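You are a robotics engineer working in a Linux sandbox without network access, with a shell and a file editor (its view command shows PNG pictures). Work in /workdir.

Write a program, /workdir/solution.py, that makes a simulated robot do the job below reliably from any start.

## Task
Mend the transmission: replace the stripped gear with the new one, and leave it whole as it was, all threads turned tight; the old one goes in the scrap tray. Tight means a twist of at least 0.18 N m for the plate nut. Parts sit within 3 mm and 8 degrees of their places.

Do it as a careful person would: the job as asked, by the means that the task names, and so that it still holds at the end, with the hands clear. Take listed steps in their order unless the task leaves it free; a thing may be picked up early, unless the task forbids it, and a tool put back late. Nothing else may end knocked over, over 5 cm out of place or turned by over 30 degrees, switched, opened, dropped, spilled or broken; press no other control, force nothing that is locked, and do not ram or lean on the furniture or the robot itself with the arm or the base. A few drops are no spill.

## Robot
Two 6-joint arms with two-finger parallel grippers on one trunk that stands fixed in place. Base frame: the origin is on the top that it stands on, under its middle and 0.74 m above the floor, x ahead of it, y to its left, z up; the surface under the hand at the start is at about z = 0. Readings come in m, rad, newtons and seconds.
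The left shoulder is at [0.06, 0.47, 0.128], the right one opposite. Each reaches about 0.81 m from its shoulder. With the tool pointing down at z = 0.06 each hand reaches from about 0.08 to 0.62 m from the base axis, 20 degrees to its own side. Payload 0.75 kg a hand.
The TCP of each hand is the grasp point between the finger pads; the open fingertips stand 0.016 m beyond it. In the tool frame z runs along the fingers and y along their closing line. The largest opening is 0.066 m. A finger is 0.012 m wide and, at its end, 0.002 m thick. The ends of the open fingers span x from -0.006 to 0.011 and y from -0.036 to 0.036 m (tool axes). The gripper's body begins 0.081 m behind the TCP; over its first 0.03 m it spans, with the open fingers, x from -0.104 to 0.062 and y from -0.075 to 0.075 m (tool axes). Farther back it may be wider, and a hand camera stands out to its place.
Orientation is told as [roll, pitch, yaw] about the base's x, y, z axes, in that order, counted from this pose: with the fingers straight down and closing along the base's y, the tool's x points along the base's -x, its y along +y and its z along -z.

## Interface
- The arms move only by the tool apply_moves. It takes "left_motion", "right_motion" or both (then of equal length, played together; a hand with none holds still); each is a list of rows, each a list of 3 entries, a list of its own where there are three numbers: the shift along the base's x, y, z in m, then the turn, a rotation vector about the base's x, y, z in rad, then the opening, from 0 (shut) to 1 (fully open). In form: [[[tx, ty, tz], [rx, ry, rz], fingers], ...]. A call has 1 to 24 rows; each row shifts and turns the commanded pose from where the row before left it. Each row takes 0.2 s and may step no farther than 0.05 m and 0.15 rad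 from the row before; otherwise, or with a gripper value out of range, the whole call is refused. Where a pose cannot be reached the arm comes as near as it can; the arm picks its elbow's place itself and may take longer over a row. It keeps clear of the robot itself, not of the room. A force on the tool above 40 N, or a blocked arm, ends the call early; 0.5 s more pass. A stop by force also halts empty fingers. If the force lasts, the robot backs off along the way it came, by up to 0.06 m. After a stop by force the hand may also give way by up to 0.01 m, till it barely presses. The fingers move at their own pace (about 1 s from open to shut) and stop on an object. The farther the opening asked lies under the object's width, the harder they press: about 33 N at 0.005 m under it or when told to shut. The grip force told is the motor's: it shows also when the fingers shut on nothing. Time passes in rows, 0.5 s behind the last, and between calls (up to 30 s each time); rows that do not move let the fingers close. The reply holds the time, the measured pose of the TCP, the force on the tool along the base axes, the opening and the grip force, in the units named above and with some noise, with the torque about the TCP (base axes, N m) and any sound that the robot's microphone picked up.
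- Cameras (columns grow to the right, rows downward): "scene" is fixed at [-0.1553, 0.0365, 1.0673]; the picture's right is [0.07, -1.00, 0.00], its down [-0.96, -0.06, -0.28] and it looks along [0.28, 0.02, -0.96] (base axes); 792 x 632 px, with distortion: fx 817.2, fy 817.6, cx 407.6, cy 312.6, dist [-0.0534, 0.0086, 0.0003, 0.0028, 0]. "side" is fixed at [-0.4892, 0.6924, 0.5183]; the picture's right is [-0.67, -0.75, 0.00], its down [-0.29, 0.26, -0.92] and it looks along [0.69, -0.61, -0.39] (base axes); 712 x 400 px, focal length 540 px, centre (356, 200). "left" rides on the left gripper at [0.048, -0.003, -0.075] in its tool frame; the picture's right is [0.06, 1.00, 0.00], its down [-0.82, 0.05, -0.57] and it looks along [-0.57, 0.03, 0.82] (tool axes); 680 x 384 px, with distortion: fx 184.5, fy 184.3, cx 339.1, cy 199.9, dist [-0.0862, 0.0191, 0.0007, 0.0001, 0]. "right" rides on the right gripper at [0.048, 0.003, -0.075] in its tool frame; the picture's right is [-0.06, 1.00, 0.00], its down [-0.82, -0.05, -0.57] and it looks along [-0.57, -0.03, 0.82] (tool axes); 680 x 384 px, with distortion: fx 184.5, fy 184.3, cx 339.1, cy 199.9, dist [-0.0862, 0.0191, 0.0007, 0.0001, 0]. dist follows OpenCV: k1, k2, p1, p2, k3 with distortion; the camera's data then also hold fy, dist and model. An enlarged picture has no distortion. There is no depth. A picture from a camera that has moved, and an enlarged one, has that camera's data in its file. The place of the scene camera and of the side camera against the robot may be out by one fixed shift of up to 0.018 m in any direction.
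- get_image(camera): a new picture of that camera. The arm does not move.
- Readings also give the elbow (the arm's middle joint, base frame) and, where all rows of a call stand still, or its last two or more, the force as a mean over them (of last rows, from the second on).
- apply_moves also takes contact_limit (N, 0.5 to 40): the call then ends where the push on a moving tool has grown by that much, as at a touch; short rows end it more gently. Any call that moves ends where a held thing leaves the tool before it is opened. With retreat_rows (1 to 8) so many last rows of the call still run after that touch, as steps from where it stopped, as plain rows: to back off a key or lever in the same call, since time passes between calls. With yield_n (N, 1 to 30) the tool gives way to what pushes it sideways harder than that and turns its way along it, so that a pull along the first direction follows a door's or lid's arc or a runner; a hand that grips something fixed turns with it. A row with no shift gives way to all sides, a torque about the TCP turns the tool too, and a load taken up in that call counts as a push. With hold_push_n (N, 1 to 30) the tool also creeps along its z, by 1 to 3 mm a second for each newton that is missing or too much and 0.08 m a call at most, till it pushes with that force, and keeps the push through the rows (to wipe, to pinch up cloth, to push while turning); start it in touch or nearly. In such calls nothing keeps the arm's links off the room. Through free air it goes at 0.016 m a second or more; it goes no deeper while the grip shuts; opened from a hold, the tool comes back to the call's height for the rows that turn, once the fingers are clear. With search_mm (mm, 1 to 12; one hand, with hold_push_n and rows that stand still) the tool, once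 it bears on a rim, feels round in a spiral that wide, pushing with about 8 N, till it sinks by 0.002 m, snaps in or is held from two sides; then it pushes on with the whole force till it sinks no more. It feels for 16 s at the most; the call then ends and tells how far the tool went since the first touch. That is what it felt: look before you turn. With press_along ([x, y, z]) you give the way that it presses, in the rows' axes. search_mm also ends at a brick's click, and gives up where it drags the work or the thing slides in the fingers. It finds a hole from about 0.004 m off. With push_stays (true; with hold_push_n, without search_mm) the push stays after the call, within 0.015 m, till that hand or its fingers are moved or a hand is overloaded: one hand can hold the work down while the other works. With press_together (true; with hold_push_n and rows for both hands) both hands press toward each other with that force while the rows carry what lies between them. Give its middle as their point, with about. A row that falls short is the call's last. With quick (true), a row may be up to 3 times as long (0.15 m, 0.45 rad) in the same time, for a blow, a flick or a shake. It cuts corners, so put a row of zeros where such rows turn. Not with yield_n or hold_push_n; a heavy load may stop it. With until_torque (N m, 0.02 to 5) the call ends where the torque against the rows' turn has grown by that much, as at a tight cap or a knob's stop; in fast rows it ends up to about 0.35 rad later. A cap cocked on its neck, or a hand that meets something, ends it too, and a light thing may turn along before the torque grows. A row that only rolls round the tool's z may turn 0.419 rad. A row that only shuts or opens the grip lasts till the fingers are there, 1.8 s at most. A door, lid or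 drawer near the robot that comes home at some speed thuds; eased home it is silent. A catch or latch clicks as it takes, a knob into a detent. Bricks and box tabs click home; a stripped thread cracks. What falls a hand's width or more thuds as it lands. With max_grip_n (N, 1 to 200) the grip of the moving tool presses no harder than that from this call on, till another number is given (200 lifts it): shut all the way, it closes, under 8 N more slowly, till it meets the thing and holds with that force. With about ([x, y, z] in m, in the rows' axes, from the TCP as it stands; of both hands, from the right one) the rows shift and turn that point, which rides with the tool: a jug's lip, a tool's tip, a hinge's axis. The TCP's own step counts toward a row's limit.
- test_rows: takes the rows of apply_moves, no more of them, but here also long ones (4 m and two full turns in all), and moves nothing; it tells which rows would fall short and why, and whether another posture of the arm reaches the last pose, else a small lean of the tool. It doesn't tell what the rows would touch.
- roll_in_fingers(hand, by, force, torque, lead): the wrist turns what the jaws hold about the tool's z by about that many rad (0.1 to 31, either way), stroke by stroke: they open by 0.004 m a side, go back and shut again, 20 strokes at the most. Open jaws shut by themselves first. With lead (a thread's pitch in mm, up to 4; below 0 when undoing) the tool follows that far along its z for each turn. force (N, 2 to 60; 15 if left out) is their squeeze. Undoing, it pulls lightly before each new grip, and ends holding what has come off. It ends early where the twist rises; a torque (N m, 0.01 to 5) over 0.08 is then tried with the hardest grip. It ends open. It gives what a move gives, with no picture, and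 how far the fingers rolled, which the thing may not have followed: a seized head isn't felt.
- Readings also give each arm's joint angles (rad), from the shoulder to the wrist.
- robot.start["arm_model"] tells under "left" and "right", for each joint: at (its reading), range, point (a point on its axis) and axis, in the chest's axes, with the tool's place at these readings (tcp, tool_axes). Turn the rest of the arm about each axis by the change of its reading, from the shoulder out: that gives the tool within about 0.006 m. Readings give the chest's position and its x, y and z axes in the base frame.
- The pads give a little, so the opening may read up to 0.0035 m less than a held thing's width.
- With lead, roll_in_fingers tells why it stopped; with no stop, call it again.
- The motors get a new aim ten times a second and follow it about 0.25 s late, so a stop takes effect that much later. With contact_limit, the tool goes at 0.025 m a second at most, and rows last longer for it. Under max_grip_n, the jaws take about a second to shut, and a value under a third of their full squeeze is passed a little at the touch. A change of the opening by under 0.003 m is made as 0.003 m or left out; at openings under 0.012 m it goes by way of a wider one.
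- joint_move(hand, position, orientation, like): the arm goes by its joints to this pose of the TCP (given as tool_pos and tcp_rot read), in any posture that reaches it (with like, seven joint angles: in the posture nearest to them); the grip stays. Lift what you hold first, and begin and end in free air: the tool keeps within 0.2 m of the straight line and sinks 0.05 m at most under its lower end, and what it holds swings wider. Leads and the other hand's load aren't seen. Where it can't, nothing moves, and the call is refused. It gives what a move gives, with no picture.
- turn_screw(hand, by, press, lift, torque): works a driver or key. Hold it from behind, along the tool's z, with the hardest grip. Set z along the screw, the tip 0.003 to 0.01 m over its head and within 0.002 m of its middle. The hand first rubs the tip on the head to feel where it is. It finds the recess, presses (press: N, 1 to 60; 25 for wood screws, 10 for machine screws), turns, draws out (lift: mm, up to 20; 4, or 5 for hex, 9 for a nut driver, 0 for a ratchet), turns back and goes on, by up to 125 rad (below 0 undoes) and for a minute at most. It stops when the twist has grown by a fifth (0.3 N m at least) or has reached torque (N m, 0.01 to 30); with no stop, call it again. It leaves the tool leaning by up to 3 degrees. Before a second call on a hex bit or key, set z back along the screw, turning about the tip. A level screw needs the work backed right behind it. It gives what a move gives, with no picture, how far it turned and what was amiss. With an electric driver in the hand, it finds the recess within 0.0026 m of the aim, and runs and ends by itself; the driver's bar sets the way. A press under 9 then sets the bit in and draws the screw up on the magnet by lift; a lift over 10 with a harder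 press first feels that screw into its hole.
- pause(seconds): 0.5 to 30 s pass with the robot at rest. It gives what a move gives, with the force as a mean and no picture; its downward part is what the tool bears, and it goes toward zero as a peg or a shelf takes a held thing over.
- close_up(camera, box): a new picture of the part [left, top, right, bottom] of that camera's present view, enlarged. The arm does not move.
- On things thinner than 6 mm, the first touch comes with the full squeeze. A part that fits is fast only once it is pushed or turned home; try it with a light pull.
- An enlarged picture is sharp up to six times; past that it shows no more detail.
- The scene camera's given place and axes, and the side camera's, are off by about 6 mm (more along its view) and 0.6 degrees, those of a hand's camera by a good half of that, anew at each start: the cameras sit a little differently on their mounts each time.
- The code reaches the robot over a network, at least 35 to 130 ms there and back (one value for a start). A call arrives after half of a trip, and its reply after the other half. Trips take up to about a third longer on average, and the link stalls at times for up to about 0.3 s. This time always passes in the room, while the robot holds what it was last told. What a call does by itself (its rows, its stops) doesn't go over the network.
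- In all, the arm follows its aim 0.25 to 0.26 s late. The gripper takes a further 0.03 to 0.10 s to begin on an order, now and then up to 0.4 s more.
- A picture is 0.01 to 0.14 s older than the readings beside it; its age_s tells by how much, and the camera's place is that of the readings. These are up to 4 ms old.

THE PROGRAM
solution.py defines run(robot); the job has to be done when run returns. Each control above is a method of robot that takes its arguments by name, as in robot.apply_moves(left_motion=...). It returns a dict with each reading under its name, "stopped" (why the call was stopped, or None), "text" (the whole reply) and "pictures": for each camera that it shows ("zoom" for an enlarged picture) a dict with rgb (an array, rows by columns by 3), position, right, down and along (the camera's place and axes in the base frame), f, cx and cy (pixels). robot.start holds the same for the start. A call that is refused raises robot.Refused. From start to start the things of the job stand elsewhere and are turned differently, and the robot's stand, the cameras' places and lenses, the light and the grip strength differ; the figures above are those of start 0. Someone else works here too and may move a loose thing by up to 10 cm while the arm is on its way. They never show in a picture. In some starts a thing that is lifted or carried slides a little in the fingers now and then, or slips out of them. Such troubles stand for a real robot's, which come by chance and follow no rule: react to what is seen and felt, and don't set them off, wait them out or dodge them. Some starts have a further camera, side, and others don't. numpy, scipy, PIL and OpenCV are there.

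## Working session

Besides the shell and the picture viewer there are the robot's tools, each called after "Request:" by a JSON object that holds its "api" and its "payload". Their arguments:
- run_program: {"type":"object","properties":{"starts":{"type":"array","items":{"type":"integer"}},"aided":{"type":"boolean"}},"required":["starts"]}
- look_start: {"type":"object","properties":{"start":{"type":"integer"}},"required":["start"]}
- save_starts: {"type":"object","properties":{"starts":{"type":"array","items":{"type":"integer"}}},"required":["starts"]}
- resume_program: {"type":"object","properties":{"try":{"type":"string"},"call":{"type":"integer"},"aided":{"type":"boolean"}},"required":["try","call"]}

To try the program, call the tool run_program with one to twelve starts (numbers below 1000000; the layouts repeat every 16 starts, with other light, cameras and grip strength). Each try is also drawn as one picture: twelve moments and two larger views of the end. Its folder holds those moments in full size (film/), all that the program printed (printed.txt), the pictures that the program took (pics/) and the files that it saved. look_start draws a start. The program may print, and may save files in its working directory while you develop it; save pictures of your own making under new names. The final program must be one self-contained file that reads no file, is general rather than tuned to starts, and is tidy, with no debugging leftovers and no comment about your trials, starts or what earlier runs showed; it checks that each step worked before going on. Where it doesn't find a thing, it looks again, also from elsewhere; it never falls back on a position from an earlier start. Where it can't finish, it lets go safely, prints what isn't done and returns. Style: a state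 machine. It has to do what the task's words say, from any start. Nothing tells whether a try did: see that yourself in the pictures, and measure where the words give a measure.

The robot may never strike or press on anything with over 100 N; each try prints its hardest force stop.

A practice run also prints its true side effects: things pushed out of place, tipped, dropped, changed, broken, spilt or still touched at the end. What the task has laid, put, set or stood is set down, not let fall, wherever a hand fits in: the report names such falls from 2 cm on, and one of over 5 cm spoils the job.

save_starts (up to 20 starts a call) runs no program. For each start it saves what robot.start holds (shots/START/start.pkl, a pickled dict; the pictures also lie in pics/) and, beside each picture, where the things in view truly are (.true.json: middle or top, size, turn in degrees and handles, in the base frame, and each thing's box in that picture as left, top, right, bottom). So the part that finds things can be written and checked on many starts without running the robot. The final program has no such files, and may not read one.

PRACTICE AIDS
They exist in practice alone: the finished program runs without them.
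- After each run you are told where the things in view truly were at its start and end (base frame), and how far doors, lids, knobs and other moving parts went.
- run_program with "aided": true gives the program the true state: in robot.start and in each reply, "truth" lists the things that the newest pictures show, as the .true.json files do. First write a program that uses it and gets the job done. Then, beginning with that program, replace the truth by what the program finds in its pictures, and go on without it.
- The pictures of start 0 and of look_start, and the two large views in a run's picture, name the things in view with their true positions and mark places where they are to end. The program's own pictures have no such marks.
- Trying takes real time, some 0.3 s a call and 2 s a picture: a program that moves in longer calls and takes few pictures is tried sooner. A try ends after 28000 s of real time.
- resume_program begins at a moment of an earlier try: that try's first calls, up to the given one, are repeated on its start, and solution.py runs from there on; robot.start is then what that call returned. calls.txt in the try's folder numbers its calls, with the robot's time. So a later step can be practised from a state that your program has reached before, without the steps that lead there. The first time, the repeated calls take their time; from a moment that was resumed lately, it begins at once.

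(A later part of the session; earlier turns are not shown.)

Request:
{"api": "run_program", "payload": {"starts": [131,132,133,134,135,136,137,138,139,140,141,142]}}

```text
start 131: the program ran to its end; ended at 1136 s after 833 calls; force stops 0; side effects: none; picture: runs/028_start131/film.png
truly, at the start (base frame, m): lower sleeve middle [0.14, 0.036, 0.077], turned -90.0 degrees; new gear middle [0.077, 0.296, 0.006], turned 34.0 degrees; brass pinion middle [0.14, 0.074, 0.094], turned -90.0 degrees; output gear middle [0.14, 0.036, 0.09], turned -90.0 degrees; gear spacer middle [0.14, 0.036, 0.102], turned -90.0 degrees; bearing plate middle [0.14, 0.06, 0.112], turned -90.0 degrees; output pulley middle [0.14, 0.036, 0.126], turned -90.0 degrees; plate nut middle [0.14, 0.146, 0.127], turned -90.0 degrees; plate nut middle [0.14, -0.026, 0.127], turned -90.0 degrees; shaft keeper middle [0.14, 0.036, 0.144], turned -90.0 degrees; stripped gear middle [0.14, 0.074, 0.076], turned -90.0 degrees; scrap tray top [0.225, -0.22, 0.004], turned -90.0 degrees; leaflet middle [0.29, 0.317, 0.133], turned -87.0 degrees; pine blank middle [0.4, -0.35, 0.01], turned 83.0 degrees; cordless driver middle [0.533, 0.187, 0.028], turned 90.0 degrees; driver chuck middle [0.45, 0.281, 0.028], turned to 0.0 degrees (shut 0.0, open 360.0)
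truly, at the end (base frame, m): lower sleeve middle [0.14, 0.036, 0.077], turned -90.0 degrees; new gear middle [0.14, 0.073, 0.076], turned 30.0 degrees; brass pinion middle [0.14, 0.074, 0.094], turned -90.0 degrees; output gear middle [0.14, 0.036, 0.09], turned -90.0 degrees; gear spacer middle [0.14, 0.036, 0.102], turned -71.0 degrees; bearing plate middle [0.14, 0.06, 0.112], turned -90.0 degrees; output pulley middle [0.14, 0.036, 0.126], turned -90.0 degrees; plate nut middle [0.14, 0.146, 0.127], turned 158.0 degrees; plate nut middle [0.14, -0.026, 0.127], turned 27.0 degrees; shaft keeper middle [0.14, 0.036, 0.144], turned -71.0 degrees; stripped gear middle [0.227, -0.217, 0.01], turned 117.0 degrees; scrap tray top [0.225, -0.22, 0.004], turned -90.0 degrees; leaflet middle [0.29, 0.317, 0.133], turned -87.0 degrees; scrap tray middle [0.225, -0.22, 0.013], turned -90.0 degrees; pine blank middle [0.4, -0.35, 0.01], turned 83.0 degrees; pine blank middle [0.4, -0.24, 0.01], turned 91.0 degrees
truly, parts that move: driver chuck turns from 0 (shut) to 360 (open) degrees: 0 at the start, 0 to 0 on the way, 0 at the end; wood screw turns from 0 (shut) to 3240 (open) degrees: 0 at the start, 0 to 0 on the way, 0 at the end; cordless driver trigger slides from 0 (shut) to 7 (open) mm: -0 at the start, -0 to -0 on the way, -0 at the end
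The transmission is mended and the stripped gear lies in the scrap tray.
calls 834 real 1174 s

start 132: the program ran to its end; ended at 1154 s after 791 calls; force stops 0; side effects: none; picture: runs/028_start132/film.png
truly, at the start (base frame, m): lower sleeve middle [0.14, 0.036, 0.077], turned -90.0 degrees; new gear middle [0.075, 0.309, 0.006], turned 80.0 degrees; brass pinion middle [0.14, 0.074, 0.094], turned -90.0 degrees; output gear middle [0.14, 0.036, 0.09], turned -90.0 degrees; bearing plate middle [0.14, 0.06, 0.112], turned -90.0 degrees; output pulley middle [0.14, 0.036, 0.126], turned -90.0 degrees; plate nut middle [0.14, 0.146, 0.127], turned -90.0 degrees; plate nut middle [0.14, -0.026, 0.127], turned -90.0 degrees; shaft keeper middle [0.14, 0.036, 0.144], turned -90.0 degrees; stripped gear middle [0.14, 0.074, 0.076], turned -90.0 degrees; scrap tray top [0.225, -0.22, 0.004], turned -90.0 degrees; leaflet middle [0.298, 0.283, 0.133], turned -88.0 degrees; scrap tray middle [0.225, -0.22, 0.013], turned -90.0 degrees; pine blank middle [0.4, -0.24, 0.01], turned 91.0 degrees; cordless driver middle [0.533, 0.188, 0.028], turned 90.0 degrees; wood screw middle [0.57, -0.09, 0.076], turned to 0.0 degrees (shut 0.0, open 3240.0)
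truly, at the end (base frame, m): lower sleeve middle [0.14, 0.036, 0.077], turned -90.0 degrees; new gear middle [0.14, 0.074, 0.076], turned 90.0 degrees; brass pinion middle [0.14, 0.074, 0.094], turned -90.0 degrees; output gear middle [0.14, 0.036, 0.09], turned -90.0 degrees; bearing plate middle [0.141, 0.06, 0.112], turned -90.0 degrees; output pulley middle [0.14, 0.035, 0.126], turned -90.0 degrees; plate nut middle [0.14, 0.146, 0.127], turned 157.0 degrees; plate nut middle [0.14, -0.026, 0.127], turned 25.0 degrees; shaft keeper middle [0.14, 0.036, 0.144], turned -71.0 degrees; stripped gear middle [0.226, -0.219, 0.01], turned 148.0 degrees; scrap tray top [0.225, -0.22, 0.004], turned -90.0 degrees; leaflet middle [0.298, 0.283, 0.133], turned -88.0 degrees; scrap tray middle [0.225, -0.22, 0.013], turned -90.0 degrees; pine blank middle [0.4, -0.35, 0.01], turned 83.0 degrees; pine blank middle [0.4, -0.24, 0.01], turned 91.0 degrees; parts bin middle [0.207, -0.675, 0.045], turned 145.0 degrees
truly, parts that move: wood screw turns from 0 (shut) to 3240 (open) degrees: 0 at the start, 0 to 0 on the way, 0 at the end; wood screw turns from 0 (shut) to 3240 (open) degrees: 0 at the start, 0 to 0 on the way, 0 at the end; wood screw turns from 0 (shut) to 3240 (open) degrees: 0 at the start, 0 to 0 on the way, 0 at the end; cordless driver trigger slides from 0 (shut) to 7 (open) mm: -0 at the start, -0 to -0 on the way, -0 at the end
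The transmission is mended and the stripped gear lies in the scrap tray.
calls 792 real 1155 s

start 133: the program ran to its end; ended at 1069 s after 818 calls; force stops 0; side effects: none; picture: runs/028_start133/film.png
truly, at the start (base frame, m): new gear middle [0.008, 0.297, 0.006], turned -91.0 degrees; brass pinion middle [0.14, 0.074, 0.094], turned -90.0 degrees; output gear middle [0.14, 0.036, 0.09], turned -90.0 degrees; bearing plate middle [0.14, 0.06, 0.112], turned -90.0 degrees; output pulley middle [0.14, 0.036, 0.126], turned -90.0 degrees; plate nut middle [0.14, 0.146, 0.127], turned -90.0 degrees; plate nut middle [0.14, -0.026, 0.127], turned -90.0 degrees; shaft keeper middle [0.14, 0.036, 0.144], turned -90.0 degrees; stripped gear middle [0.14, 0.074, 0.076], turned -90.0 degrees; scrap tray top [0.225, -0.22, 0.004], turned -90.0 degrees; leaflet middle [0.299, 0.317, 0.133], turned -89.0 degrees; scrap tray middle [0.225, -0.22, 0.013], turned -90.0 degrees; cordless driver trigger middle [0.496, 0.187, 0.028], slid to -0.0 (shut 0.0, open 0.007); cordless driver middle [0.533, 0.188, 0.028], turned 90.0 degrees; pine blank middle [0.4, -0.24, 0.01], turned 91.0 degrees; pine blank middle [0.4, -0.35, 0.01], turned 83.0 degrees
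truly, at the end (base frame, m): new gear middle [0.14, 0.074, 0.076], turned -90.0 degrees; brass pinion middle [0.14, 0.074, 0.094], turned -90.0 degrees; output gear middle [0.14, 0.036, 0.09], turned -90.0 degrees; bearing plate middle [0.14, 0.06, 0.112], turned -90.0 degrees; output pulley middle [0.14, 0.036, 0.126], turned -90.0 degrees; plate nut middle [0.14, 0.146, 0.127], turned 155.0 degrees; plate nut middle [0.14, -0.026, 0.127], turned 6.0 degrees; shaft keeper middle [0.14, 0.036, 0.144], turned -91.0 degrees; stripped gear middle [0.226, -0.22, 0.01], turned 147.0 degrees; scrap tray top [0.225, -0.22, 0.004], turned -90.0 degrees; leaflet middle [0.299, 0.317, 0.133], turned -89.0 degrees; scrap tray middle [0.225, -0.22, 0.013], turned -90.0 degrees; pine blank middle [0.4, -0.35, 0.01], turned 83.0 degrees; pine blank middle [0.4, -0.24, 0.01], turned 91.0 degrees; parts bin middle [0.207, -0.675, 0.045], turned 145.0 degrees
truly, parts that move: cordless driver trigger slides from 0 (shut) to 7 (open) mm: -0 at the start, -0 to -0 on the way, -0 at the end
The transmission is mended and the stripped gear lies in the scrap tray.
calls 819 real 1066 s

start 134: the program ran to its end; ended at 401 s after 296 calls; force stops 0; side effects: gearbox cover is still touched; picture: runs/028_start134/film.png
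truly, at the start (base frame, m): new gear middle [0.053, 0.194, 0.006], turned 144.0 degrees; brass pinion middle [0.14, 0.074, 0.094], turned -90.0 degrees; output gear middle [0.14, 0.036, 0.09], turned -90.0 degrees; bearing plate middle [0.14, 0.06, 0.112], turned -90.0 degrees; output pulley middle [0.14, 0.036, 0.126], turned -90.0 degrees; plate nut middle [0.14, 0.146, 0.127], turned -90.0 degrees; plate nut middle [0.14, -0.026, 0.127], turned -90.0 degrees; shaft keeper middle [0.14, 0.036, 0.144], turned -90.0 degrees; stripped gear middle [0.14, 0.074, 0.076], turned -90.0 degrees; scrap tray top [0.225, -0.22, 0.004], turned -90.0 degrees; leaflet middle [0.304, 0.298, 0.133], turned -90.0 degrees; scrap tray middle [0.225, -0.22, 0.013], turned -90.0 degrees; pine blank middle [0.4, -0.24, 0.01], turned 91.0 degrees; cordless driver middle [0.533, 0.188, 0.028], turned 90.0 degrees; wood screw middle [0.57, -0.21, 0.076], turned to 0.0 degrees (shut 0.0, open 3240.0); pine blank middle [0.4, -0.35, 0.01], turned 83.0 degrees
truly, at the end (base frame, m): lower sleeve middle [0.14, 0.036, 0.077], turned -90.0 degrees; new gear middle [0.053, 0.194, 0.006], turned 144.0 degrees; brass pinion middle [0.14, 0.074, 0.094], turned -90.0 degrees; output gear middle [0.14, 0.036, 0.09], turned -90.0 degrees; gear spacer middle [0.14, 0.036, 0.102], turned -90.0 degrees; bearing plate middle [0.075, -0.211, 0.014], turned -91.0 degrees; output pulley middle [0.113, -0.309, 0.011], turned 127.0 degrees; plate nut middle [0.143, 0.293, 0.01], turned 164.0 degrees; plate nut middle [0.204, -0.325, 0.01], turned 37.0 degrees; shaft keeper middle [0.158, -0.293, 0.008], turned 139.0 degrees; stripped gear middle [0.14, 0.074, 0.076], turned -90.0 degrees; scrap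 tray top [0.225, -0.22, 0.004], turned -90.0 degrees; scrap tray middle [0.225, -0.22, 0.013], turned -90.0 degrees; leaflet middle [0.304, 0.298, 0.133], turned -90.0 degrees; pine blank middle [0.4, -0.24, 0.01], turned 91.0 degrees; pine blank middle [0.4, -0.35, 0.01], turned 83.0 degrees
truly, parts that move: wood screw turns from 0 (shut) to 3240 (open) degrees: 0 at the start, 0 to 0 on the way, 0 at the end; cordless driver trigger slides from 0 (shut) to 7 (open) mm: -0 at the start, -0 to -0 on the way, -0 at the end
lift_off: the right arm was stopped: stopped in row 3 (right hand): the held thing left the tool; the commanded pose is now the measured one
park: the right arm was stopped: stopped in row 7 (right hand): the held thing left the tool; the commanded pose is now the measured one
park: the place for the plate is not free
park: the place for the plate is not free
park: the place for the plate is not free
park: the place for the plate is not free
calls 297 real 474 s

start 135: the program ran to its end; ended at 1114 s after 828 calls; force stops 0; side effects: none; picture: runs/028_start135/film.png
truly, at the start (base frame, m): lower sleeve middle [0.14, 0.036, 0.077], turned -90.0 degrees; new gear middle [0.113, 0.305, 0.006], turned -131.0 degrees; brass pinion middle [0.14, 0.074, 0.094], turned -90.0 degrees; output gear middle [0.14, 0.036, 0.09], turned -90.0 degrees; bearing plate middle [0.14, 0.06, 0.112], turned -90.0 degrees; output pulley middle [0.14, 0.036, 0.126], turned -90.0 degrees; plate nut middle [0.14, 0.146, 0.127], turned -90.0 degrees; plate nut middle [0.14, -0.026, 0.127], turned -90.0 degrees; shaft keeper middle [0.14, 0.036, 0.144], turned -90.0 degrees; stripped gear middle [0.14, 0.074, 0.076], turned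 -90.0 degrees; scrap tray top [0.225, -0.22, 0.004], turned -90.0 degrees; leaflet middle [0.306, 0.349, 0.133], turned -90.0 degrees; scrap tray middle [0.225, -0.22, 0.013], turned -90.0 degrees; driver chuck middle [0.45, 0.281, 0.028], turned to 0.0 degrees (shut 0.0, open 360.0); cordless driver middle [0.533, 0.188, 0.028], turned 90.0 degrees; pine blank middle [0.4, -0.24, 0.01], turned 91.0 degrees
truly, at the end (base frame, m): lower sleeve middle [0.14, 0.036, 0.077], turned -90.0 degrees; new gear middle [0.14, 0.074, 0.076], turned -150.0 degrees; brass pinion middle [0.14, 0.074, 0.094], turned -90.0 degrees; output gear middle [0.14, 0.036, 0.09], turned -90.0 degrees; bearing plate middle [0.14, 0.061, 0.112], turned -90.0 degrees; output pulley middle [0.14, 0.036, 0.126], turned -91.0 degrees; plate nut middle [0.14, 0.146, 0.127], turned 157.0 degrees; plate nut middle [0.14, -0.026, 0.127], turned 19.0 degrees; shaft keeper middle [0.14, 0.036, 0.144], turned -24.0 degrees; stripped gear middle [0.224, -0.219, 0.01], turned 138.0 degrees; scrap tray top [0.225, -0.22, 0.004], turned -90.0 degrees; leaflet middle [0.306, 0.349, 0.133], turned -90.0 degrees; scrap tray middle [0.225, -0.22, 0.013], turned -90.0 degrees; pine blank middle [0.4, -0.35, 0.01], turned 83.0 degrees; pine blank middle [0.4, -0.24, 0.01], turned 91.0 degrees; driver chuck middle [0.45, 0.281, 0.028], turned to 0.0 degrees (shut 0.0, open 360.0)
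truly, parts that move: driver chuck turns from 0 (shut) to 360 (open) degrees: 0 at the start, 0 to 0 on the way, 0 at the end; wood screw turns from 0 (shut) to 3240 (open) degrees: 0 at the start, 0 to 0 on the way, 0 at the end; wood screw turns from 0 (shut) to 3240 (open) degrees: 0 at the start, 0 to 0 on the way, 0 at the end; wood screw turns from 0 (shut) to 3240 (open) degrees: 0 at the start, 0 to 0 on the way, 0 at the end; cordless driver trigger slides from 0 (shut) to 7 (open) mm: -0 at the start, -0 to -0 on the way, -0 at the end
park: the right arm was stopped: stopped in row 1 (right hand): the held thing left the tool; the commanded pose is now the measured one
The transmission is mended and the stripped gear lies in the scrap tray.
calls 829 real 1105 s

start 136: the program ran to its end; ended at 1202 s after 883 calls; force stops 0; side effects: none; picture: runs/028_start136/film.png
truly, at the start (base frame, m): lower sleeve middle [0.14, 0.036, 0.077], turned -90.0 degrees; new gear middle [0.067, 0.325, 0.006], turned 55.0 degrees; brass pinion middle [0.14, 0.074, 0.094], turned -90.0 degrees; output gear middle [0.14, 0.036, 0.09], turned -90.0 degrees; gear spacer middle [0.14, 0.036, 0.102], turned -90.0 degrees; bearing plate middle [0.14, 0.06, 0.112], turned -90.0 degrees; output pulley middle [0.14, 0.036, 0.126], turned -90.0 degrees; plate nut middle [0.14, 0.146, 0.127], turned -90.0 degrees; plate nut middle [0.14, -0.026, 0.127], turned -90.0 degrees; shaft keeper middle [0.14, 0.036, 0.144], turned -90.0 degrees; stripped gear middle [0.14, 0.074, 0.076], turned -90.0 degrees; scrap tray top [0.225, -0.22, 0.004], turned -90.0 degrees; leaflet middle [0.291, 0.326, 0.133], turned -89.0 degrees; scrap tray middle [0.225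, -0.22, 0.013], turned -90.0 degrees; pine blank middle [0.4, -0.24, 0.01], turned 91.0 degrees; cordless driver middle [0.533, 0.187, 0.028], turned 90.0 degrees
truly, at the end (base frame, m): lower sleeve middle [0.14, 0.036, 0.077], turned -90.0 degrees; new gear middle [0.14, 0.074, 0.076], turned 30.0 degrees; brass pinion middle [0.14, 0.074, 0.094], turned -90.0 degrees; output gear middle [0.14, 0.036, 0.09], turned -150.0 degrees; gear spacer middle [0.14, 0.036, 0.102], turned -91.0 degrees; bearing plate middle [0.141, 0.061, 0.112], turned -90.0 degrees; output pulley middle [0.14, 0.035, 0.126], turned -89.0 degrees; plate nut middle [0.14, 0.146, 0.127], turned 173.0 degrees; plate nut middle [0.14, -0.026, 0.127], turned 46.0 degrees; shaft keeper middle [0.14, 0.036, 0.144], turned -90.0 degrees; stripped gear middle [0.226, -0.22, 0.01], turned 147.0 degrees; scrap tray top [0.225, -0.219, 0.004], turned -90.0 degrees; leaflet middle [0.291, 0.326, 0.133], turned -89.0 degrees; scrap tray middle [0.225, -0.219, 0.013], turned -90.0 degrees; pine blank middle [0.4, -0.35, 0.01], turned 83.0 degrees; pine blank middle [0.4, -0.24, 0.01], turned 91.0 degrees
truly, parts that move: wood screw turns from 0 (shut) to 3240 (open) degrees: 0 at the start, 0 to 0 on the way, 0 at the end; driver chuck turns from 0 (shut) to 360 (open) degrees: 0 at the start, 0 to 0 on the way, 0 at the end; cordless driver trigger slides from 0 (shut) to 7 (open) mm: -0 at the start, -0 to -0 on the way, -0 at the end
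pick_up: the output gear is not where it lay
pick_up: the right arm was stopped: stopped in row 4 (right hand): the held thing left the tool; the commanded pose is now the measured one
fit: the right arm was stopped: stopped in row 5 (right hand): the held thing left the tool; the commanded pose is now the measured one
The transmission is mended and the stripped gear lies in the scrap tray.
calls 884 real 1186 s

start 137: the program ran to its end; ended at 519 s after 457 calls; force stops 0; side effects: none; picture: runs/028_start137/film.png
truly, at the start (base frame, m): lower sleeve middle [0.14, 0.036, 0.077], turned -90.0 degrees; new gear middle [0.009, 0.259, 0.006], turned 140.0 degrees; brass pinion middle [0.14, 0.074, 0.094], turned -90.0 degrees; output gear middle [0.14, 0.036, 0.09], turned -90.0 degrees; gear spacer middle [0.14, 0.036, 0.102], turned -90.0 degrees; bearing plate middle [0.14, 0.06, 0.112], turned -90.0 degrees; output pulley middle [0.14, 0.036, 0.126], turned -90.0 degrees; plate nut middle [0.14, 0.146, 0.127], turned -90.0 degrees; plate nut middle [0.14, -0.026, 0.127], turned -90.0 degrees; shaft keeper middle [0.14, 0.036, 0.144], turned -90.0 degrees; stripped gear middle [0.14, 0.074, 0.076], turned -90.0 degrees; scrap tray top [0.225, -0.22, 0.004], turned -90.0 degrees; leaflet middle [0.293, 0.345, 0.133], turned -89.0 degrees; scrap tray middle [0.225, -0.22, 0.013], turned -90.0 degrees; pine blank middle [0.4, -0.24, 0.01], turned 91.0 degrees; driver chuck middle [0.45, 0.281, 0.028], turned to 0.0 degrees (shut 0.0, open 360.0)
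truly, at the end (base frame, m): lower sleeve middle [0.14, 0.036, 0.077], turned -90.0 degrees; new gear middle [0.009, 0.259, 0.006], turned 140.0 degrees; brass pinion middle [0.14, 0.074, 0.094], turned -90.0 degrees; output gear middle [0.14, 0.036, 0.09], turned -90.0 degrees; gear spacer middle [0.108, -0.26, 0.005], turned -1.0 degrees; bearing plate middle [0.049, -0.22, 0.005], turned -91.0 degrees; output pulley middle [-0.041, -0.189, 0.009], turned -90.0 degrees; plate nut middle [0.122, 0.287, 0.01], turned 180.0 degrees; plate nut middle [0.169, -0.321, 0.01], turned 46.0 degrees; shaft keeper middle [0.109, -0.181, 0.008], turned 0.0 degrees; stripped gear middle [0.14, 0.074, 0.076], turned -90.0 degrees; scrap tray top [0.225, -0.22, 0.004], turned -90.0 degrees; leaflet middle [0.293, 0.345, 0.133], turned -89.0 degrees; scrap tray middle [0.225, -0.22, 0.013], turned -90.0 degrees; pine blank middle [0.4, -0.24, 0.01], turned 91.0 degrees; cordless driver middle [0.533, 0.187, 0.028], turned 90.0 degrees
truly, parts that move: driver chuck turns from 0 (shut) to 360 (open) degrees: 0 at the start, 0 to 0 on the way, 0 at the end; wood screw turns from 0 (shut) to 3240 (open) degrees: 0 at the start, 0 to 0 on the way, 0 at the end; cordless driver trigger slides from 0 (shut) to 7 (open) mm: -0 at the start, -0 to -0 on the way, -0 at the end
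park: the spacer does not lie where it was put
find: the spacer is not to be seen
find: the spacer is not to be seen
find: the spacer is not to be seen
find: the spacer is not to be seen
find: the spacer is not to be seen
calls 458 real 618 s

start 138: the program ran to its end; ended at 1106 s after 834 calls; force stops 0; side effects: none; picture: runs/028_start138/film.png
truly, at the start (base frame, m): new gear middle [-0.006, 0.241, 0.006], turned 58.0 degrees; brass pinion middle [0.14, 0.074, 0.094], turned -90.0 degrees; output gear middle [0.14, 0.036, 0.09], turned -90.0 degrees; bearing plate middle [0.14, 0.06, 0.112], turned -90.0 degrees; output pulley middle [0.14, 0.036, 0.126], turned -90.0 degrees; plate nut middle [0.14, 0.146, 0.127], turned -90.0 degrees; plate nut middle [0.14, -0.026, 0.127], turned -90.0 degrees; shaft keeper middle [0.14, 0.036, 0.144], turned -90.0 degrees; stripped gear middle [0.14, 0.074, 0.076], turned -90.0 degrees; scrap tray top [0.225, -0.22, 0.004], turned -90.0 degrees; leaflet middle [0.29, 0.339, 0.133], turned -86.0 degrees; driver chuck middle [0.45, 0.281, 0.028], turned to 0.0 degrees (shut 0.0, open 360.0); cordless driver middle [0.533, 0.187, 0.028], turned 90.0 degrees; pine blank middle [0.4, -0.35, 0.01], turned 83.0 degrees; wood block middle [0.226, -0.7, 0.039], turned -125.0 degrees; parts bin middle [0.207, -0.675, 0.045], turned 145.0 degrees
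truly, at the end (base frame, m): new gear middle [0.14, 0.074, 0.076], turned 30.0 degrees; brass pinion middle [0.14, 0.074, 0.094], turned -90.0 degrees; output gear middle [0.14, 0.036, 0.09], turned -90.0 degrees; bearing plate middle [0.14, 0.06, 0.112], turned -90.0 degrees; output pulley middle [0.14, 0.036, 0.126], turned -90.0 degrees; plate nut middle [0.14, 0.146, 0.127], turned 156.0 degrees; plate nut middle [0.14, -0.026, 0.127], turned 16.0 degrees; shaft keeper middle [0.14, 0.036, 0.144], turned 0.0 degrees; stripped gear middle [0.226, -0.217, 0.01], turned 110.0 degrees; scrap tray top [0.225, -0.22, 0.004], turned -90.0 degrees; leaflet middle [0.29, 0.339, 0.133], turned -86.0 degrees; scrap tray middle [0.225, -0.22, 0.013], turned -90.0 degrees; pine blank middle [0.4, -0.35, 0.01], turned 83.0 degrees; pine blank middle [0.4, -0.24, 0.01], turned 91.0 degrees; parts bin middle [0.207, -0.675, 0.045], turned 145.0 degrees; cordless driver trigger middle [0.496, 0.187, 0.028], slid to -0.0 (shut 0.0, open 0.007)
truly, parts that move: driver chuck turns from 0 (shut) to 360 (open) degrees: 0 at the start, 0 to 0 on the way, 0 at the end; wood screw turns from 0 (shut) to 3240 (open) degrees: 0 at the start, 0 to 0 on the way, 0 at the end; cordless driver trigger slides from 0 (shut) to 7 (open) mm: -0 at the start, -0 to -0 on the way, -0 at the end; wood screw turns from 0 (shut) to 3240 (open) degrees: 0 at the start, 0 to 0 on the way, 0 at the end; wood screw turns from 0 (shut) to 3240 (open) degrees: 0 at the start, 0 to 0 on the way, 0 at the end
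grip_on_rig: the fingers read 0.0000 m on the plate
pick_up: the plate is not where it lay
The transmission is mended and the stripped gear lies in the scrap tray.
calls 835 real 1130 s

start 139: the program ran to its end; ended at 1148 s after 847 calls; force stops 0; side effects: none; picture: runs/028_start139/film.png
truly, at the start (base frame, m): new gear middle [0.006, 0.294, 0.006], turned -174.0 degrees; brass pinion middle [0.14, 0.074, 0.094], turned -90.0 degrees; output gear middle [0.14, 0.036, 0.09], turned -90.0 degrees; bearing plate middle [0.14, 0.06, 0.112], turned -90.0 degrees; output pulley middle [0.14, 0.036, 0.126], turned -90.0 degrees; plate nut middle [0.14, 0.146, 0.127], turned -90.0 degrees; plate nut middle [0.14, -0.026, 0.127], turned -90.0 degrees; shaft keeper middle [0.14, 0.036, 0.144], turned -90.0 degrees; stripped gear middle [0.14, 0.074, 0.076], turned -90.0 degrees; scrap tray top [0.225, -0.22, 0.004], turned -90.0 degrees; leaflet middle [0.309, 0.335, 0.133], turned -90.0 degrees; scrap tray middle [0.225, -0.22, 0.013], turned -90.0 degrees; pine blank middle [0.4, -0.24, 0.01], turned 91.0 degrees; cordless driver middle [0.533, 0.188, 0.028], turned 90.0 degrees; wood screw middle [0.57, -0.21, 0.076], turned to 0.0 degrees (shut 0.0, open 3240.0); pine blank middle [0.4, -0.35, 0.01], turned 83.0 degrees
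truly, at the end (base frame, m): new gear middle [0.14, 0.074, 0.076], turned -150.0 degrees; brass pinion middle [0.14, 0.074, 0.094], turned -90.0 degrees; output gear middle [0.14, 0.036, 0.09], turned -90.0 degrees; bearing plate middle [0.14, 0.06, 0.112], turned -90.0 degrees; output pulley middle [0.14, 0.035, 0.126], turned -91.0 degrees; plate nut middle [0.14, 0.146, 0.127], turned 136.0 degrees; plate nut middle [0.14, -0.026, 0.127], turned 27.0 degrees; shaft keeper middle [0.14, 0.036, 0.144], turned -79.0 degrees; stripped gear middle [0.222, -0.218, 0.01], turned 112.0 degrees; scrap tray top [0.225, -0.219, 0.004], turned -90.0 degrees; leaflet middle [0.309, 0.335, 0.133], turned -90.0 degrees; scrap tray middle [0.225, -0.219, 0.013], turned -90.0 degrees; pine blank middle [0.4, -0.24, 0.01], turned 91.0 degrees; pine blank middle [0.4, -0.35, 0.01], turned 83.0 degrees; cordless driver trigger middle [0.496, 0.187, 0.028], slid to -0.0 (shut 0.0, open 0.007); parts bin middle [0.207, -0.675, 0.045], turned 145.0 degrees
truly, parts that move: wood screw turns from 0 (shut) to 3240 (open) degrees: 0 at the start, 0 to 0 on the way, 0 at the end; cordless driver trigger slides from 0 (shut) to 7 (open) mm: -0 at the start, -0 to -0 on the way, -0 at the end
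pick_up: the left nut is not where it lay
The transmission is mended and the stripped gear lies in the scrap tray.
calls 848 real 1104 s

start 140: the program ran to its end; ended at 1157 s after 824 calls; force stops 0; side effects: none; picture: runs/028_start140/film.png
truly, at the start (base frame, m): lower sleeve middle [0.14, 0.036, 0.077], turned -90.0 degrees; new gear middle [0.101, 0.264, 0.006], turned 128.0 degrees; brass pinion middle [0.14, 0.074, 0.094], turned -90.0 degrees; output gear middle [0.14, 0.036, 0.09], turned -90.0 degrees; bearing plate middle [0.14, 0.06, 0.112], turned -90.0 degrees; output pulley middle [0.14, 0.036, 0.126], turned -90.0 degrees; plate nut middle [0.14, 0.146, 0.127], turned -90.0 degrees; plate nut middle [0.14, -0.026, 0.127], turned -90.0 degrees; shaft keeper middle [0.14, 0.036, 0.144], turned -90.0 degrees; stripped gear middle [0.14, 0.074, 0.076], turned -90.0 degrees; scrap tray top [0.231, -0.002, 0.004], turned 93.0 degrees; leaflet middle [0.295, 0.298, 0.133], turned -91.0 degrees; scrap tray middle [0.231, -0.002, 0.013], turned 93.0 degrees; cordless driver middle [0.533, 0.187, 0.028], turned 90.0 degrees; pine blank middle [0.4, -0.24, 0.01], turned 91.0 degrees; wood screw middle [0.57, -0.09, 0.076], turned to 0.0 degrees (shut 0.0, open 3240.0)
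truly, at the end (base frame, m): lower sleeve middle [0.14, 0.036, 0.077], turned -90.0 degrees; new gear middle [0.14, 0.073, 0.076], turned 150.0 degrees; brass pinion middle [0.14, 0.074, 0.094], turned -90.0 degrees; output gear middle [0.14, 0.036, 0.09], turned -90.0 degrees; bearing plate middle [0.14, 0.061, 0.112], turned -90.0 degrees; output pulley middle [0.14, 0.036, 0.126], turned -90.0 degrees; plate nut middle [0.14, 0.146, 0.127], turned 151.0 degrees; plate nut middle [0.14, -0.026, 0.127], turned 25.0 degrees; shaft keeper middle [0.14, 0.036, 0.144], turned -90.0 degrees; stripped gear middle [0.23, 0.0, 0.01], turned -31.0 degrees; scrap tray top [0.231, -0.001, 0.004], turned 93.0 degrees; leaflet middle [0.295, 0.298, 0.133], turned -91.0 degrees; pine blank middle [0.4, -0.35, 0.01], turned 83.0 degrees; pine blank middle [0.4, -0.24, 0.01], turned 91.0 degrees; scrap tray middle [0.231, -0.001, 0.013], turned 93.0 degrees
truly, parts that move: wood screw turns from 0 (shut) to 3240 (open) degrees: 0 at the start, 0 to 0 on the way, 0 at the end; wood screw turns from 0 (shut) to 3240 (open) degrees: 0 at the start, 0 to 0 on the way, 0 at the end; wood screw turns from 0 (shut) to 3240 (open) degrees: 0 at the start, 0 to 0 on the way, 0 at the end; cordless driver trigger slides from 0 (shut) to 7 (open) mm: -0 at the start, -0 to -0 on the way, -0 at the end
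The transmission is mended and the stripped gear lies in the scrap tray.
calls 825 real 1143 s

start 141: the program ran to its end; ended at 1135 s after 808 calls; force stops 0; side effects: none; picture: runs/028_start141/film.png
truly, at the start (base frame, m): new gear middle [0.066, 0.318, 0.006], turned 89.0 degrees; brass pinion middle [0.14, 0.074, 0.094], turned -90.0 degrees; output gear middle [0.14, 0.036, 0.09], turned -90.0 degrees; bearing plate middle [0.14, 0.06, 0.112], turned -90.0 degrees; output pulley middle [0.14, 0.036, 0.126], turned -90.0 degrees; plate nut middle [0.14, 0.146, 0.127], turned -90.0 degrees; plate nut middle [0.14, -0.026, 0.127], turned -90.0 degrees; shaft keeper middle [0.14, 0.036, 0.144], turned -90.0 degrees; stripped gear middle [0.14, 0.074, 0.076], turned -90.0 degrees; scrap tray top [0.225, -0.22, 0.004], turned -90.0 degrees; leaflet middle [0.294, 0.337, 0.133], turned -87.0 degrees; pine blank middle [0.4, -0.35, 0.01], turned 83.0 degrees; driver chuck middle [0.45, 0.281, 0.028], turned to 0.0 degrees (shut 0.0, open 360.0); cordless driver middle [0.533, 0.187, 0.028], turned 90.0 degrees; wood block middle [0.226, -0.7, 0.039], turned -125.0 degrees; parts bin middle [0.207, -0.675, 0.045], turned 145.0 degrees
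truly, at the end (base frame, m): new gear middle [0.14, 0.073, 0.076], turned 90.0 degrees; brass pinion middle [0.14, 0.074, 0.094], turned -90.0 degrees; output gear middle [0.14, 0.036, 0.09], turned -90.0 degrees; bearing plate middle [0.14, 0.06, 0.112], turned -90.0 degrees; output pulley middle [0.14, 0.036, 0.126], turned -89.0 degrees; plate nut middle [0.14, 0.146, 0.127], turned 142.0 degrees; plate nut middle [0.14, -0.026, 0.127], turned 46.0 degrees; shaft keeper middle [0.14, 0.036, 0.144], turned -91.0 degrees; stripped gear middle [0.225, -0.22, 0.01], turned 110.0 degrees; scrap tray top [0.225, -0.22, 0.004], turned -90.0 degrees; leaflet middle [0.294, 0.337, 0.133], turned -87.0 degrees; scrap tray middle [0.225, -0.22, 0.013], turned -90.0 degrees; pine blank middle [0.4, -0.24, 0.01], turned 91.0 degrees; pine blank middle [0.4, -0.35, 0.01], turned 83.0 degrees; wood block middle [0.177, -0.666, 0.023], turned -125.0 degrees; parts bin middle [0.207, -0.675, 0.045], turned 145.0 degrees
truly, parts that move: driver chuck turns from 0 (shut) to 360 (open) degrees: 0 at the start, 0 to 0 on the way, 0 at the end; wood screw turns from 0 (shut) to 3240 (open) degrees: 0 at the start, 0 to 0 on the way, 0 at the end; cordless driver trigger slides from 0 (shut) to 7 (open) mm: -0 at the start, -0 to -0 on the way, -0 at the end
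The transmission is mended and the stripped gear lies in the scrap tray.
calls 809 real 1115 s

start 142: the program ran to its end; ended at 1177 s after 827 calls; force stops 0; side effects: none; picture: runs/028_start142/film.png
truly, at the start (base frame, m): new gear middle [0.088, 0.27, 0.006], turned 91.0 degrees; brass pinion middle [0.14, 0.074, 0.094], turned -90.0 degrees; output gear middle [0.14, 0.036, 0.09], turned -90.0 degrees; bearing plate middle [0.14, 0.06, 0.112], turned -90.0 degrees; output pulley middle [0.14, 0.036, 0.126], turned -90.0 degrees; plate nut middle [0.14, 0.146, 0.127], turned -90.0 degrees; plate nut middle [0.14, -0.026, 0.127], turned -90.0 degrees; shaft keeper middle [0.14, 0.036, 0.144], turned -90.0 degrees; stripped gear middle [0.14, 0.074, 0.076], turned -90.0 degrees; scrap tray top [0.225, -0.22, 0.004], turned -90.0 degrees; leaflet middle [0.295, 0.309, 0.133], turned -93.0 degrees; scrap tray middle [0.225, -0.22, 0.013], turned -90.0 degrees; pine blank middle [0.4, -0.24, 0.01], turned 91.0 degrees; cordless driver trigger middle [0.496, 0.187, 0.028], slid to -0.0 (shut 0.0, open 0.007); cordless driver middle [0.533, 0.188, 0.028], turned 90.0 degrees; driver chuck middle [0.45, 0.281, 0.028], turned to 0.0 degrees (shut 0.0, open 360.0)
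truly, at the end (base frame, m): new gear middle [0.14, 0.074, 0.076], turned 150.0 degrees; brass pinion middle [0.14, 0.074, 0.094], turned -90.0 degrees; output gear middle [0.14, 0.036, 0.09], turned -90.0 degrees; bearing plate middle [0.14, 0.061, 0.112], turned -90.0 degrees; output pulley middle [0.14, 0.036, 0.126], turned -90.0 degrees; plate nut middle [0.14, 0.146, 0.127], turned 154.0 degrees; plate nut middle [0.14, -0.026, 0.127], turned 39.0 degrees; shaft keeper middle [0.14, 0.036, 0.144], turned -78.0 degrees; stripped gear middle [0.227, -0.218, 0.01], turned 148.0 degrees; scrap tray top [0.225, -0.22, 0.004], turned -90.0 degrees; leaflet middle [0.295, 0.309, 0.133], turned -93.0 degrees; scrap tray middle [0.225, -0.22, 0.013], turned -90.0 degrees; pine blank middle [0.4, -0.24, 0.01], turned 91.0 degrees; pine blank middle [0.4, -0.35, 0.01], turned 83.0 degrees; wood block middle [0.177, -0.666, 0.023], turned -125.0 degrees; cordless driver trigger middle [0.496, 0.187, 0.028], slid to -0.0 (shut 0.0, open 0.007)
truly, parts that move: cordless driver trigger slides from 0 (shut) to 7 (open) mm: -0 at the start, -0 to -0 on the way, -0 at the end; driver chuck turns from 0 (shut) to 360 (open) degrees: 0 at the start, 0 to 0 on the way, 0 at the end; wood screw turns from 0 (shut) to 3240 (open) degrees: 0 at the start, 0 to 0 on the way, 0 at the end
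The transmission is mended and the stripped gear lies in the scrap tray.
calls 828 real 1198 s
```

```bash
cd /workdir; cat src/dev.py; cat src/look.py; cat src/lg.sh; python3 src/stats.py 028
```

```text
# ---- development hooks
import pickle, time, os, sys, traceback
LOG = open('log.txt', 'w', buffering=1)
DATA, MOVES, FITS, PICS = [], [], [], {}
BASE = [0]
np.set_printoptions(suppress=True, linewidth=200)
def say(*a): print(*a, file=LOG)
def num(robot): return BASE[0] + robot._n
def where():
    f = sys._getframe(2); names = []
    while f and len(names) < 3:
        if f.f_code.co_name == 'run': break
        if f.f_code.co_name not in ('play', '<module>', 'logged', 'wrapped', 'move', 'state'): names.append(f.f_code.co_name)
        f = f.f_back
    return '<'.join(names)
def eul(T): return (Rotation.from_matrix(T[:3, :3]).as_euler('xyz') / DEG).round(1)
def mm(T): return (T[:3, 3] * 1e3).round(1)
_take = Arm.take_reply
def logged(s, o):
    _take(s, o); T = s.pose
    ex = [l for l in o['text'].split('\n') if not l.startswith(('left_', 'right_', 'chest', 'time', 'left joints allow', 'right joints allow', 'truth', 'stops so far'))]
    lag = (s.command[:3, 3] - s['tool_pos']) * 1e3 if hasattr(s, 'command') else np.zeros(3)
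    say(num(s.robot), s.side[0], where(), 't%.0f' % o['time_s'], mm(T), eul(T[:3, :3] @ TOOL_DOWN), *(('load', mm(s.load), eul(s.load)) if getattr(s, 'part', None) else ()),
        'lag', lag.round(1), 'F', s['contact_force'], 'Mz', s['moment'][2], 'w', s['width'], s['finger_force'], ex or '')
Arm.take_reply = logged
_play = Arm.play
def play(s, rows, *a, **k):
    before = s.q; out = _play(s, rows, *a, **k)
    MOVES.append(dict(side=s.side, before=before, rows=np.array(rows[-3:]), q=s.q, drift=s.drift, friction=s.friction, adrift=s.adrift, F=s['contact_force'], M=s['moment'], where=where(), held=s.part and s.part.name, ok=out, n=num(s.robot)))
    return out
Arm.play = play
_fit = Fit.__init__
def fit_init(s, *a, **k): _fit(s, *a, **k); FITS.append(s)
Fit.__init__ = fit_init
_view = View.__init__
def view_init(s, p): _view(s, p); s.pic = p
View.__init__ = view_init
UNIT = np.r_[[DEG] * 3, [MM] * 3]
def spy(cls, name):
    inner = getattr(cls, name)
    def wrapped(me, *a, **k):
        s = me if cls is Hand else me.hand
        FITS.clear(); T = s.pose; before = dict(mount=s.mount, grasp=s.grasp, cov=s.cov.copy(), true=T); t = time.time()
        part = a[0] if a and isinstance(a[0], Thing) else s.part
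        out = inner(me, *a, **k)
        if not FITS: return out
        f = max(FITS, key=lambda f: f.merit)
        if name == 'sight_held': extra = 'grasp %s %s change %s' % (mm(s.grasp), eul(TOOL_DOWN @ s.grasp[:3, :3]), (between(before['grasp'], s.grasp) / UNIT).round(1))
        elif name == 'calibrate_camera': extra = str((between(before['mount'], s.mount) / UNIT).round(1))
        elif name == 'foot_on_rig': extra = 'proud %s %s' % (out and round((out - part.foot) * 1e3, 1), eul(f.view.pose @ f.pose))
        else: extra = 'moved %s %s' % (((s.pose - T)[:3, 3] * 1e3).round(1), (between(T, s.pose)[:3] / DEG).round(2))
        ok = out is not None and out is not False
        if name == 'sight_lying' and ok: extra += ' at %s %s off %s' % (mm(out), eul(out)[2], mm(out - a[1]))
        if name == 'sight_fixed' and sys._getframe(1).f_code.co_name == 'sight_lying': return out
        say(num(s.robot), '   ', name, part.name if part else '', ok, 'share %.2f n %d strain %.1f fits %d %.1fs' % (f.share, f.count, f.strain, len(FITS), time.time() - t), extra)
        pic = dict(f.view.pic); pic['rgb'] = cv2.imencode('.jpg', pic['rgb'], [cv2.IMWRITE_JPEG_QUALITY, 97, cv2.IMWRITE_JPEG_SAMPLING_FACTOR, cv2.IMWRITE_JPEG_SAMPLING_FACTOR_444])[1]
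        DATA.append(dict(before, tag=name + ' ' + (part.name if part else ''), side=s.side, n=num(s.robot), pic=pic, covered=np.packbits(f.view.covered), pose=f.pose, edges=f.edges, good=getattr(f, 'good', None), ok=ok, w=s['width'], q=s.q,
                         args=[x for x in a if isinstance(x, (np.ndarray, float))], fitted=[p.name for p in JOB.bench.fitted], rig=JOB.bench.rig.pose, after=s.pose))
        return out
    setattr(cls, name, wrapped)
for name in ('calibrate_camera', 'sight_fixed', 'sight_lying', 'sight_held'): spy(Hand, name)
spy(Job, 'foot_on_rig')
def snapshot(job, state):
    b = job.bench
    thing = lambda t: {k: v for k, v in t.__dict__.items() if k in ('pose', 'place', 'home', 'spot', 'side', 'heading', 'jammed', 'shunned')}
    return dict(state=state, n=num(job.robot), pics=PICS, hands={k: dict({a: v for a, v in h.__dict__.items() if a not in ('robot', 'part', 'lens')}, part=h.part and h.part.name, reply={a: v for a, v in h.reply.items() if a != 'pictures'}) for k, h in job.hands.items()},
                parts={k: thing(p) for k, p in b.parts.items()}, tray=thing(b.tray), rig=thing(b.rig), bench={k: v for k, v in b.__dict__.items() if k not in ('parts', 'tray', 'rig')},
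                job=dict({k: v for k, v in job.__dict__.items() if k not in ('robot', 'hands', 'bench') and not callable(v)}, calls={k: v.__name__ for k, v in job.__dict__.items() if callable(v) and k != 'robot'}, hand=job.hand.side, part=job.part and job.part.name))
def restore(robot, S):
    global JOB
    job = JOB = Job.__new__(Job); job.robot = robot; job.hands = {}; PICS.update(S['pics']); BASE[0] = S['n'] - 1
    for k, d in S['hands'].items():
        h = job.hands[k] = Hand.__new__(Hand); h.__dict__.update(d); h.robot = robot; h.lens = View(PICS[k])
    b = job.bench = Bench(job.hands.values()); b.__dict__.update(S['bench']); b.tray.__dict__.update(S['tray']); b.rig.__dict__.update(S['rig'])
    for k, d in S['parts'].items(): b.parts[k].__dict__.update(d)
    for h in job.hands.values(): h.part = b.parts.get(h.part)
    job.stage, job.failed = job.choose, None; job.__dict__.update(S['job']); job.__dict__.update({k: getattr(job, v) for k, v in S['job'].get('calls', {}).items()}); job.__dict__.pop('calls', None)
    job.hand = job.hands[job.hand]; job.part = b.parts.get(job.part)
    for h in job.hands.values():
        if h is job.hand and 'time_s' in robot.start and h.side + '_width' in robot.start: h.take_reply(robot.start)
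    return job
STATES = []
def watch(name):
    inner = getattr(Job, name)
    def state(job):
        say('=====', num(job.robot), name, job.part.name if job.part else '')
        S = snapshot(job, name); S['pics'] = None; STATES.append(pickle.dumps(S))
        if STOP(job, name): raise SystemExit
        try: return inner(job)
        except (Trouble, job.robot.Refused) as e: say('!!!!!', num(job.robot), name, e); raise
    state.__name__ = name; setattr(Job, name, state)
STOP = lambda job, name: False
def watch_all():
    for name in 'wake find_rig calibrate take_stock choose find grip_on_rig unscrew lift_off pick_up check_grasp park shed scrap fit press_home tighten check_seat inspect recover give_up'.split():
        if hasattr(Job, name): watch(name)
def load_state(run, n, state=None):
    pics, states = pickle.load(open('/workdir/runs/%s/states.pkl' % run, 'rb'))
    S = [S for S in map(pickle.loads, states) if S['n'] == n and state in (None, S['state'])][0]; S['pics'] = pics
    return S
def szoom(robot, cam, p, h, tag=''):
    if cam not in PICS: return
    v = View(PICS[cam]); box = v.box_round(np.array(p) + h * np.vstack([np.eye(3), -np.eye(3)]))
    if box: DATA.append(dict(tag=tag, side=cam, pic=robot.close_up(camera=cam, box=box)['pictures']['zoom'], n=num(robot)))
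def guarded(body):
    def run(robot):
        watch_all(); t = time.time()
        try: body(robot)
        except SystemExit: pass
        except Exception: say(traceback.format_exc()); print(traceback.format_exc()[-1500:])
        finally:
            pickle.dump(DATA, open('data.pkl', 'wb')); pickle.dump(MOVES, open('moves.pkl', 'wb')); pickle.dump((PICS, STATES), open('states.pkl', 'wb'))
            print('calls', num(robot), 'real %.0f s' % (time.time() - t))
    return run
def fresh(robot):
    global JOB
    PICS.update(robot.start['pictures']); JOB = Job(robot); JOB.run(JOB.wake)
def resumed(run, n, state=None):
    def body(robot):
        S = load_state(run, n, state); job = restore(robot, S); job.run(getattr(job, S['state']))
    return body
run = guarded(fresh)
exec(open('/workdir/src/off2.py').read())
D=loadD(sys.argv[1])
if len(sys.argv)==2: print([(d['n'],d['tag'],d.get('ok')) for d in D])
else:
    sel=[d for a in sys.argv[4:] for d in D if str(d['n'])==a]
    ims=[]
    for d in sel:
        v=View(d['pic'])
        if 'edges' in d:
            im=draw(v,d['pose'],d['edges'],d['good'] if d['good'] is not None and len(d['good'])==len(d['edges']) else None)
            c=np.unpackbits(d['covered'])[:v.covered.size].reshape(v.covered.shape);im[(c>0)&(cv2.erode(c,np.ones((3,3)))==0)]=(255,255,0)
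        else: im=v.rgb
        ims.append(im)
    sheet_imgs(ims,['%s %s'%(d['n'],d['tag']) for d in sel],'/tmp/s.png',int(sys.argv[2]),int(sys.argv[3]) or None)
#!/bin/bash
# compact log view: lg.sh RUN [from to]
sed -e 's/  */ /g' -e 's/\[ /[/g' -e 's/ \]/]/g' -e 's/stopped in row/row/' -e 's/; the commanded pose.*//' -e 's/(the readings.*//' runs/$1/log.txt | awk -v a=${2:-0} -v b=${3:-99999} '{n=($1=="====="||$1=="!!!!!")?$2:$1; if(n+0>=a && n+0<=b) print}' | cut -c1-${4:-230}
028_start131 peak 22 settles 117 fit(j/b):  | tight 9:0.36 11:0.40 | proud -0.6 -0.8 -0.8 -0.1 -0.2 -0.1 -0.3 -0.6 -0.3
028_start132 peak 24 settles 79 fit(j/b):  | tight 9:0.36 11:0.36 | proud -0.1 -0.1 -0.3 0.3 0.3 -0.5 0.2 -0.3 0.4
028_start133 peak 27 settles 113 fit(j/b):  | tight 9:0.37 11:0.39 | proud -0.1 -0.2 -0.3 0.1 0.4 -0.4 -0.3 -0.2 0.4
028_start134 peak 24 settles 29 fit(j/b):  | tight  | proud 
      215 lift_off  row 3 (right hand): the held thing left
      239 park  row 7 (right hand): the held thing left the
      276 park the place for the plate is not free
      283 park the place for the plate is not free
      290 park the place for the plate is not free
      297 park the place for the plate is not free
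028_start135 peak 24 settles 95 fit(j/b):  | tight 9:0.39 11:0.39 | proud -0.2 -0.1 -1.1 0.0 0.2 -0.0 -0.7 0.0 0.6
      252 park  row 1 (right hand): the held thing left the
028_start136 peak 28 settles 126 fit(j/b): rit:1/0 ker:1/0 | tight 9:0.40 11:0.37 | proud -0.6 -0.4 -0.9 0.4 0.3 -0.2 -1.7 -0.4 0.5
      470 pick_up the output gear is not where it lay
      557 pick_up  row 4 (right hand): the held thing left 
      577 fit  row 5 (right hand): the held thing left the 
028_start137 peak 26 settles 29 fit(j/b):  | tight  | proud 
      293 park the spacer does not lie where it was put
      326 find the spacer is not to be seen
      359 find the spacer is not to be seen
      392 find the spacer is not to be seen
      425 find the spacer is not to be seen
      458 find the spacer is not to be seen
028_start138 peak 26 settles 107 fit(j/b):  | tight 9:0.40 11:0.38 | proud -0.1 -0.3 -0.5 0.1 0.1 0.1 -0.1 -0.5 0.4
      250 grip_on_rig the fingers read 0.0000 m on the plate
      549 pick_up the plate is not where it lay
028_start139 peak 25 settles 113 fit(j/b):  | tight 9:0.38 11:0.36 | proud -0.1 -0.7 -0.5 -0.1 -0.1 -0.7 -0.4 -0.4 0.0
      585 pick_up the left nut is not where it lay
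028_start140 peak 24 settles 88 fit(j/b): ker:1/0 | tight 9:0.37 11:0.37 | proud -0.3 -0.6 -0.5 -2.1 0.2 -0.4 -0.4 0.0 -0.1
028_start141 peak 24 settles 81 fit(j/b):  | tight 9:0.39 11:0.36 | proud -0.4 -1.9 -0.3 -0.1 0.3 -0.3 0.2 -0.5 0.5
028_start142 peak 28 settles 99 fit(j/b):  | tight 10:0.38 11:0.36 | proud -0.1 -0.5 -0.5 -0.1 0.2 0.2 -0.3 -0.4 0.2
```

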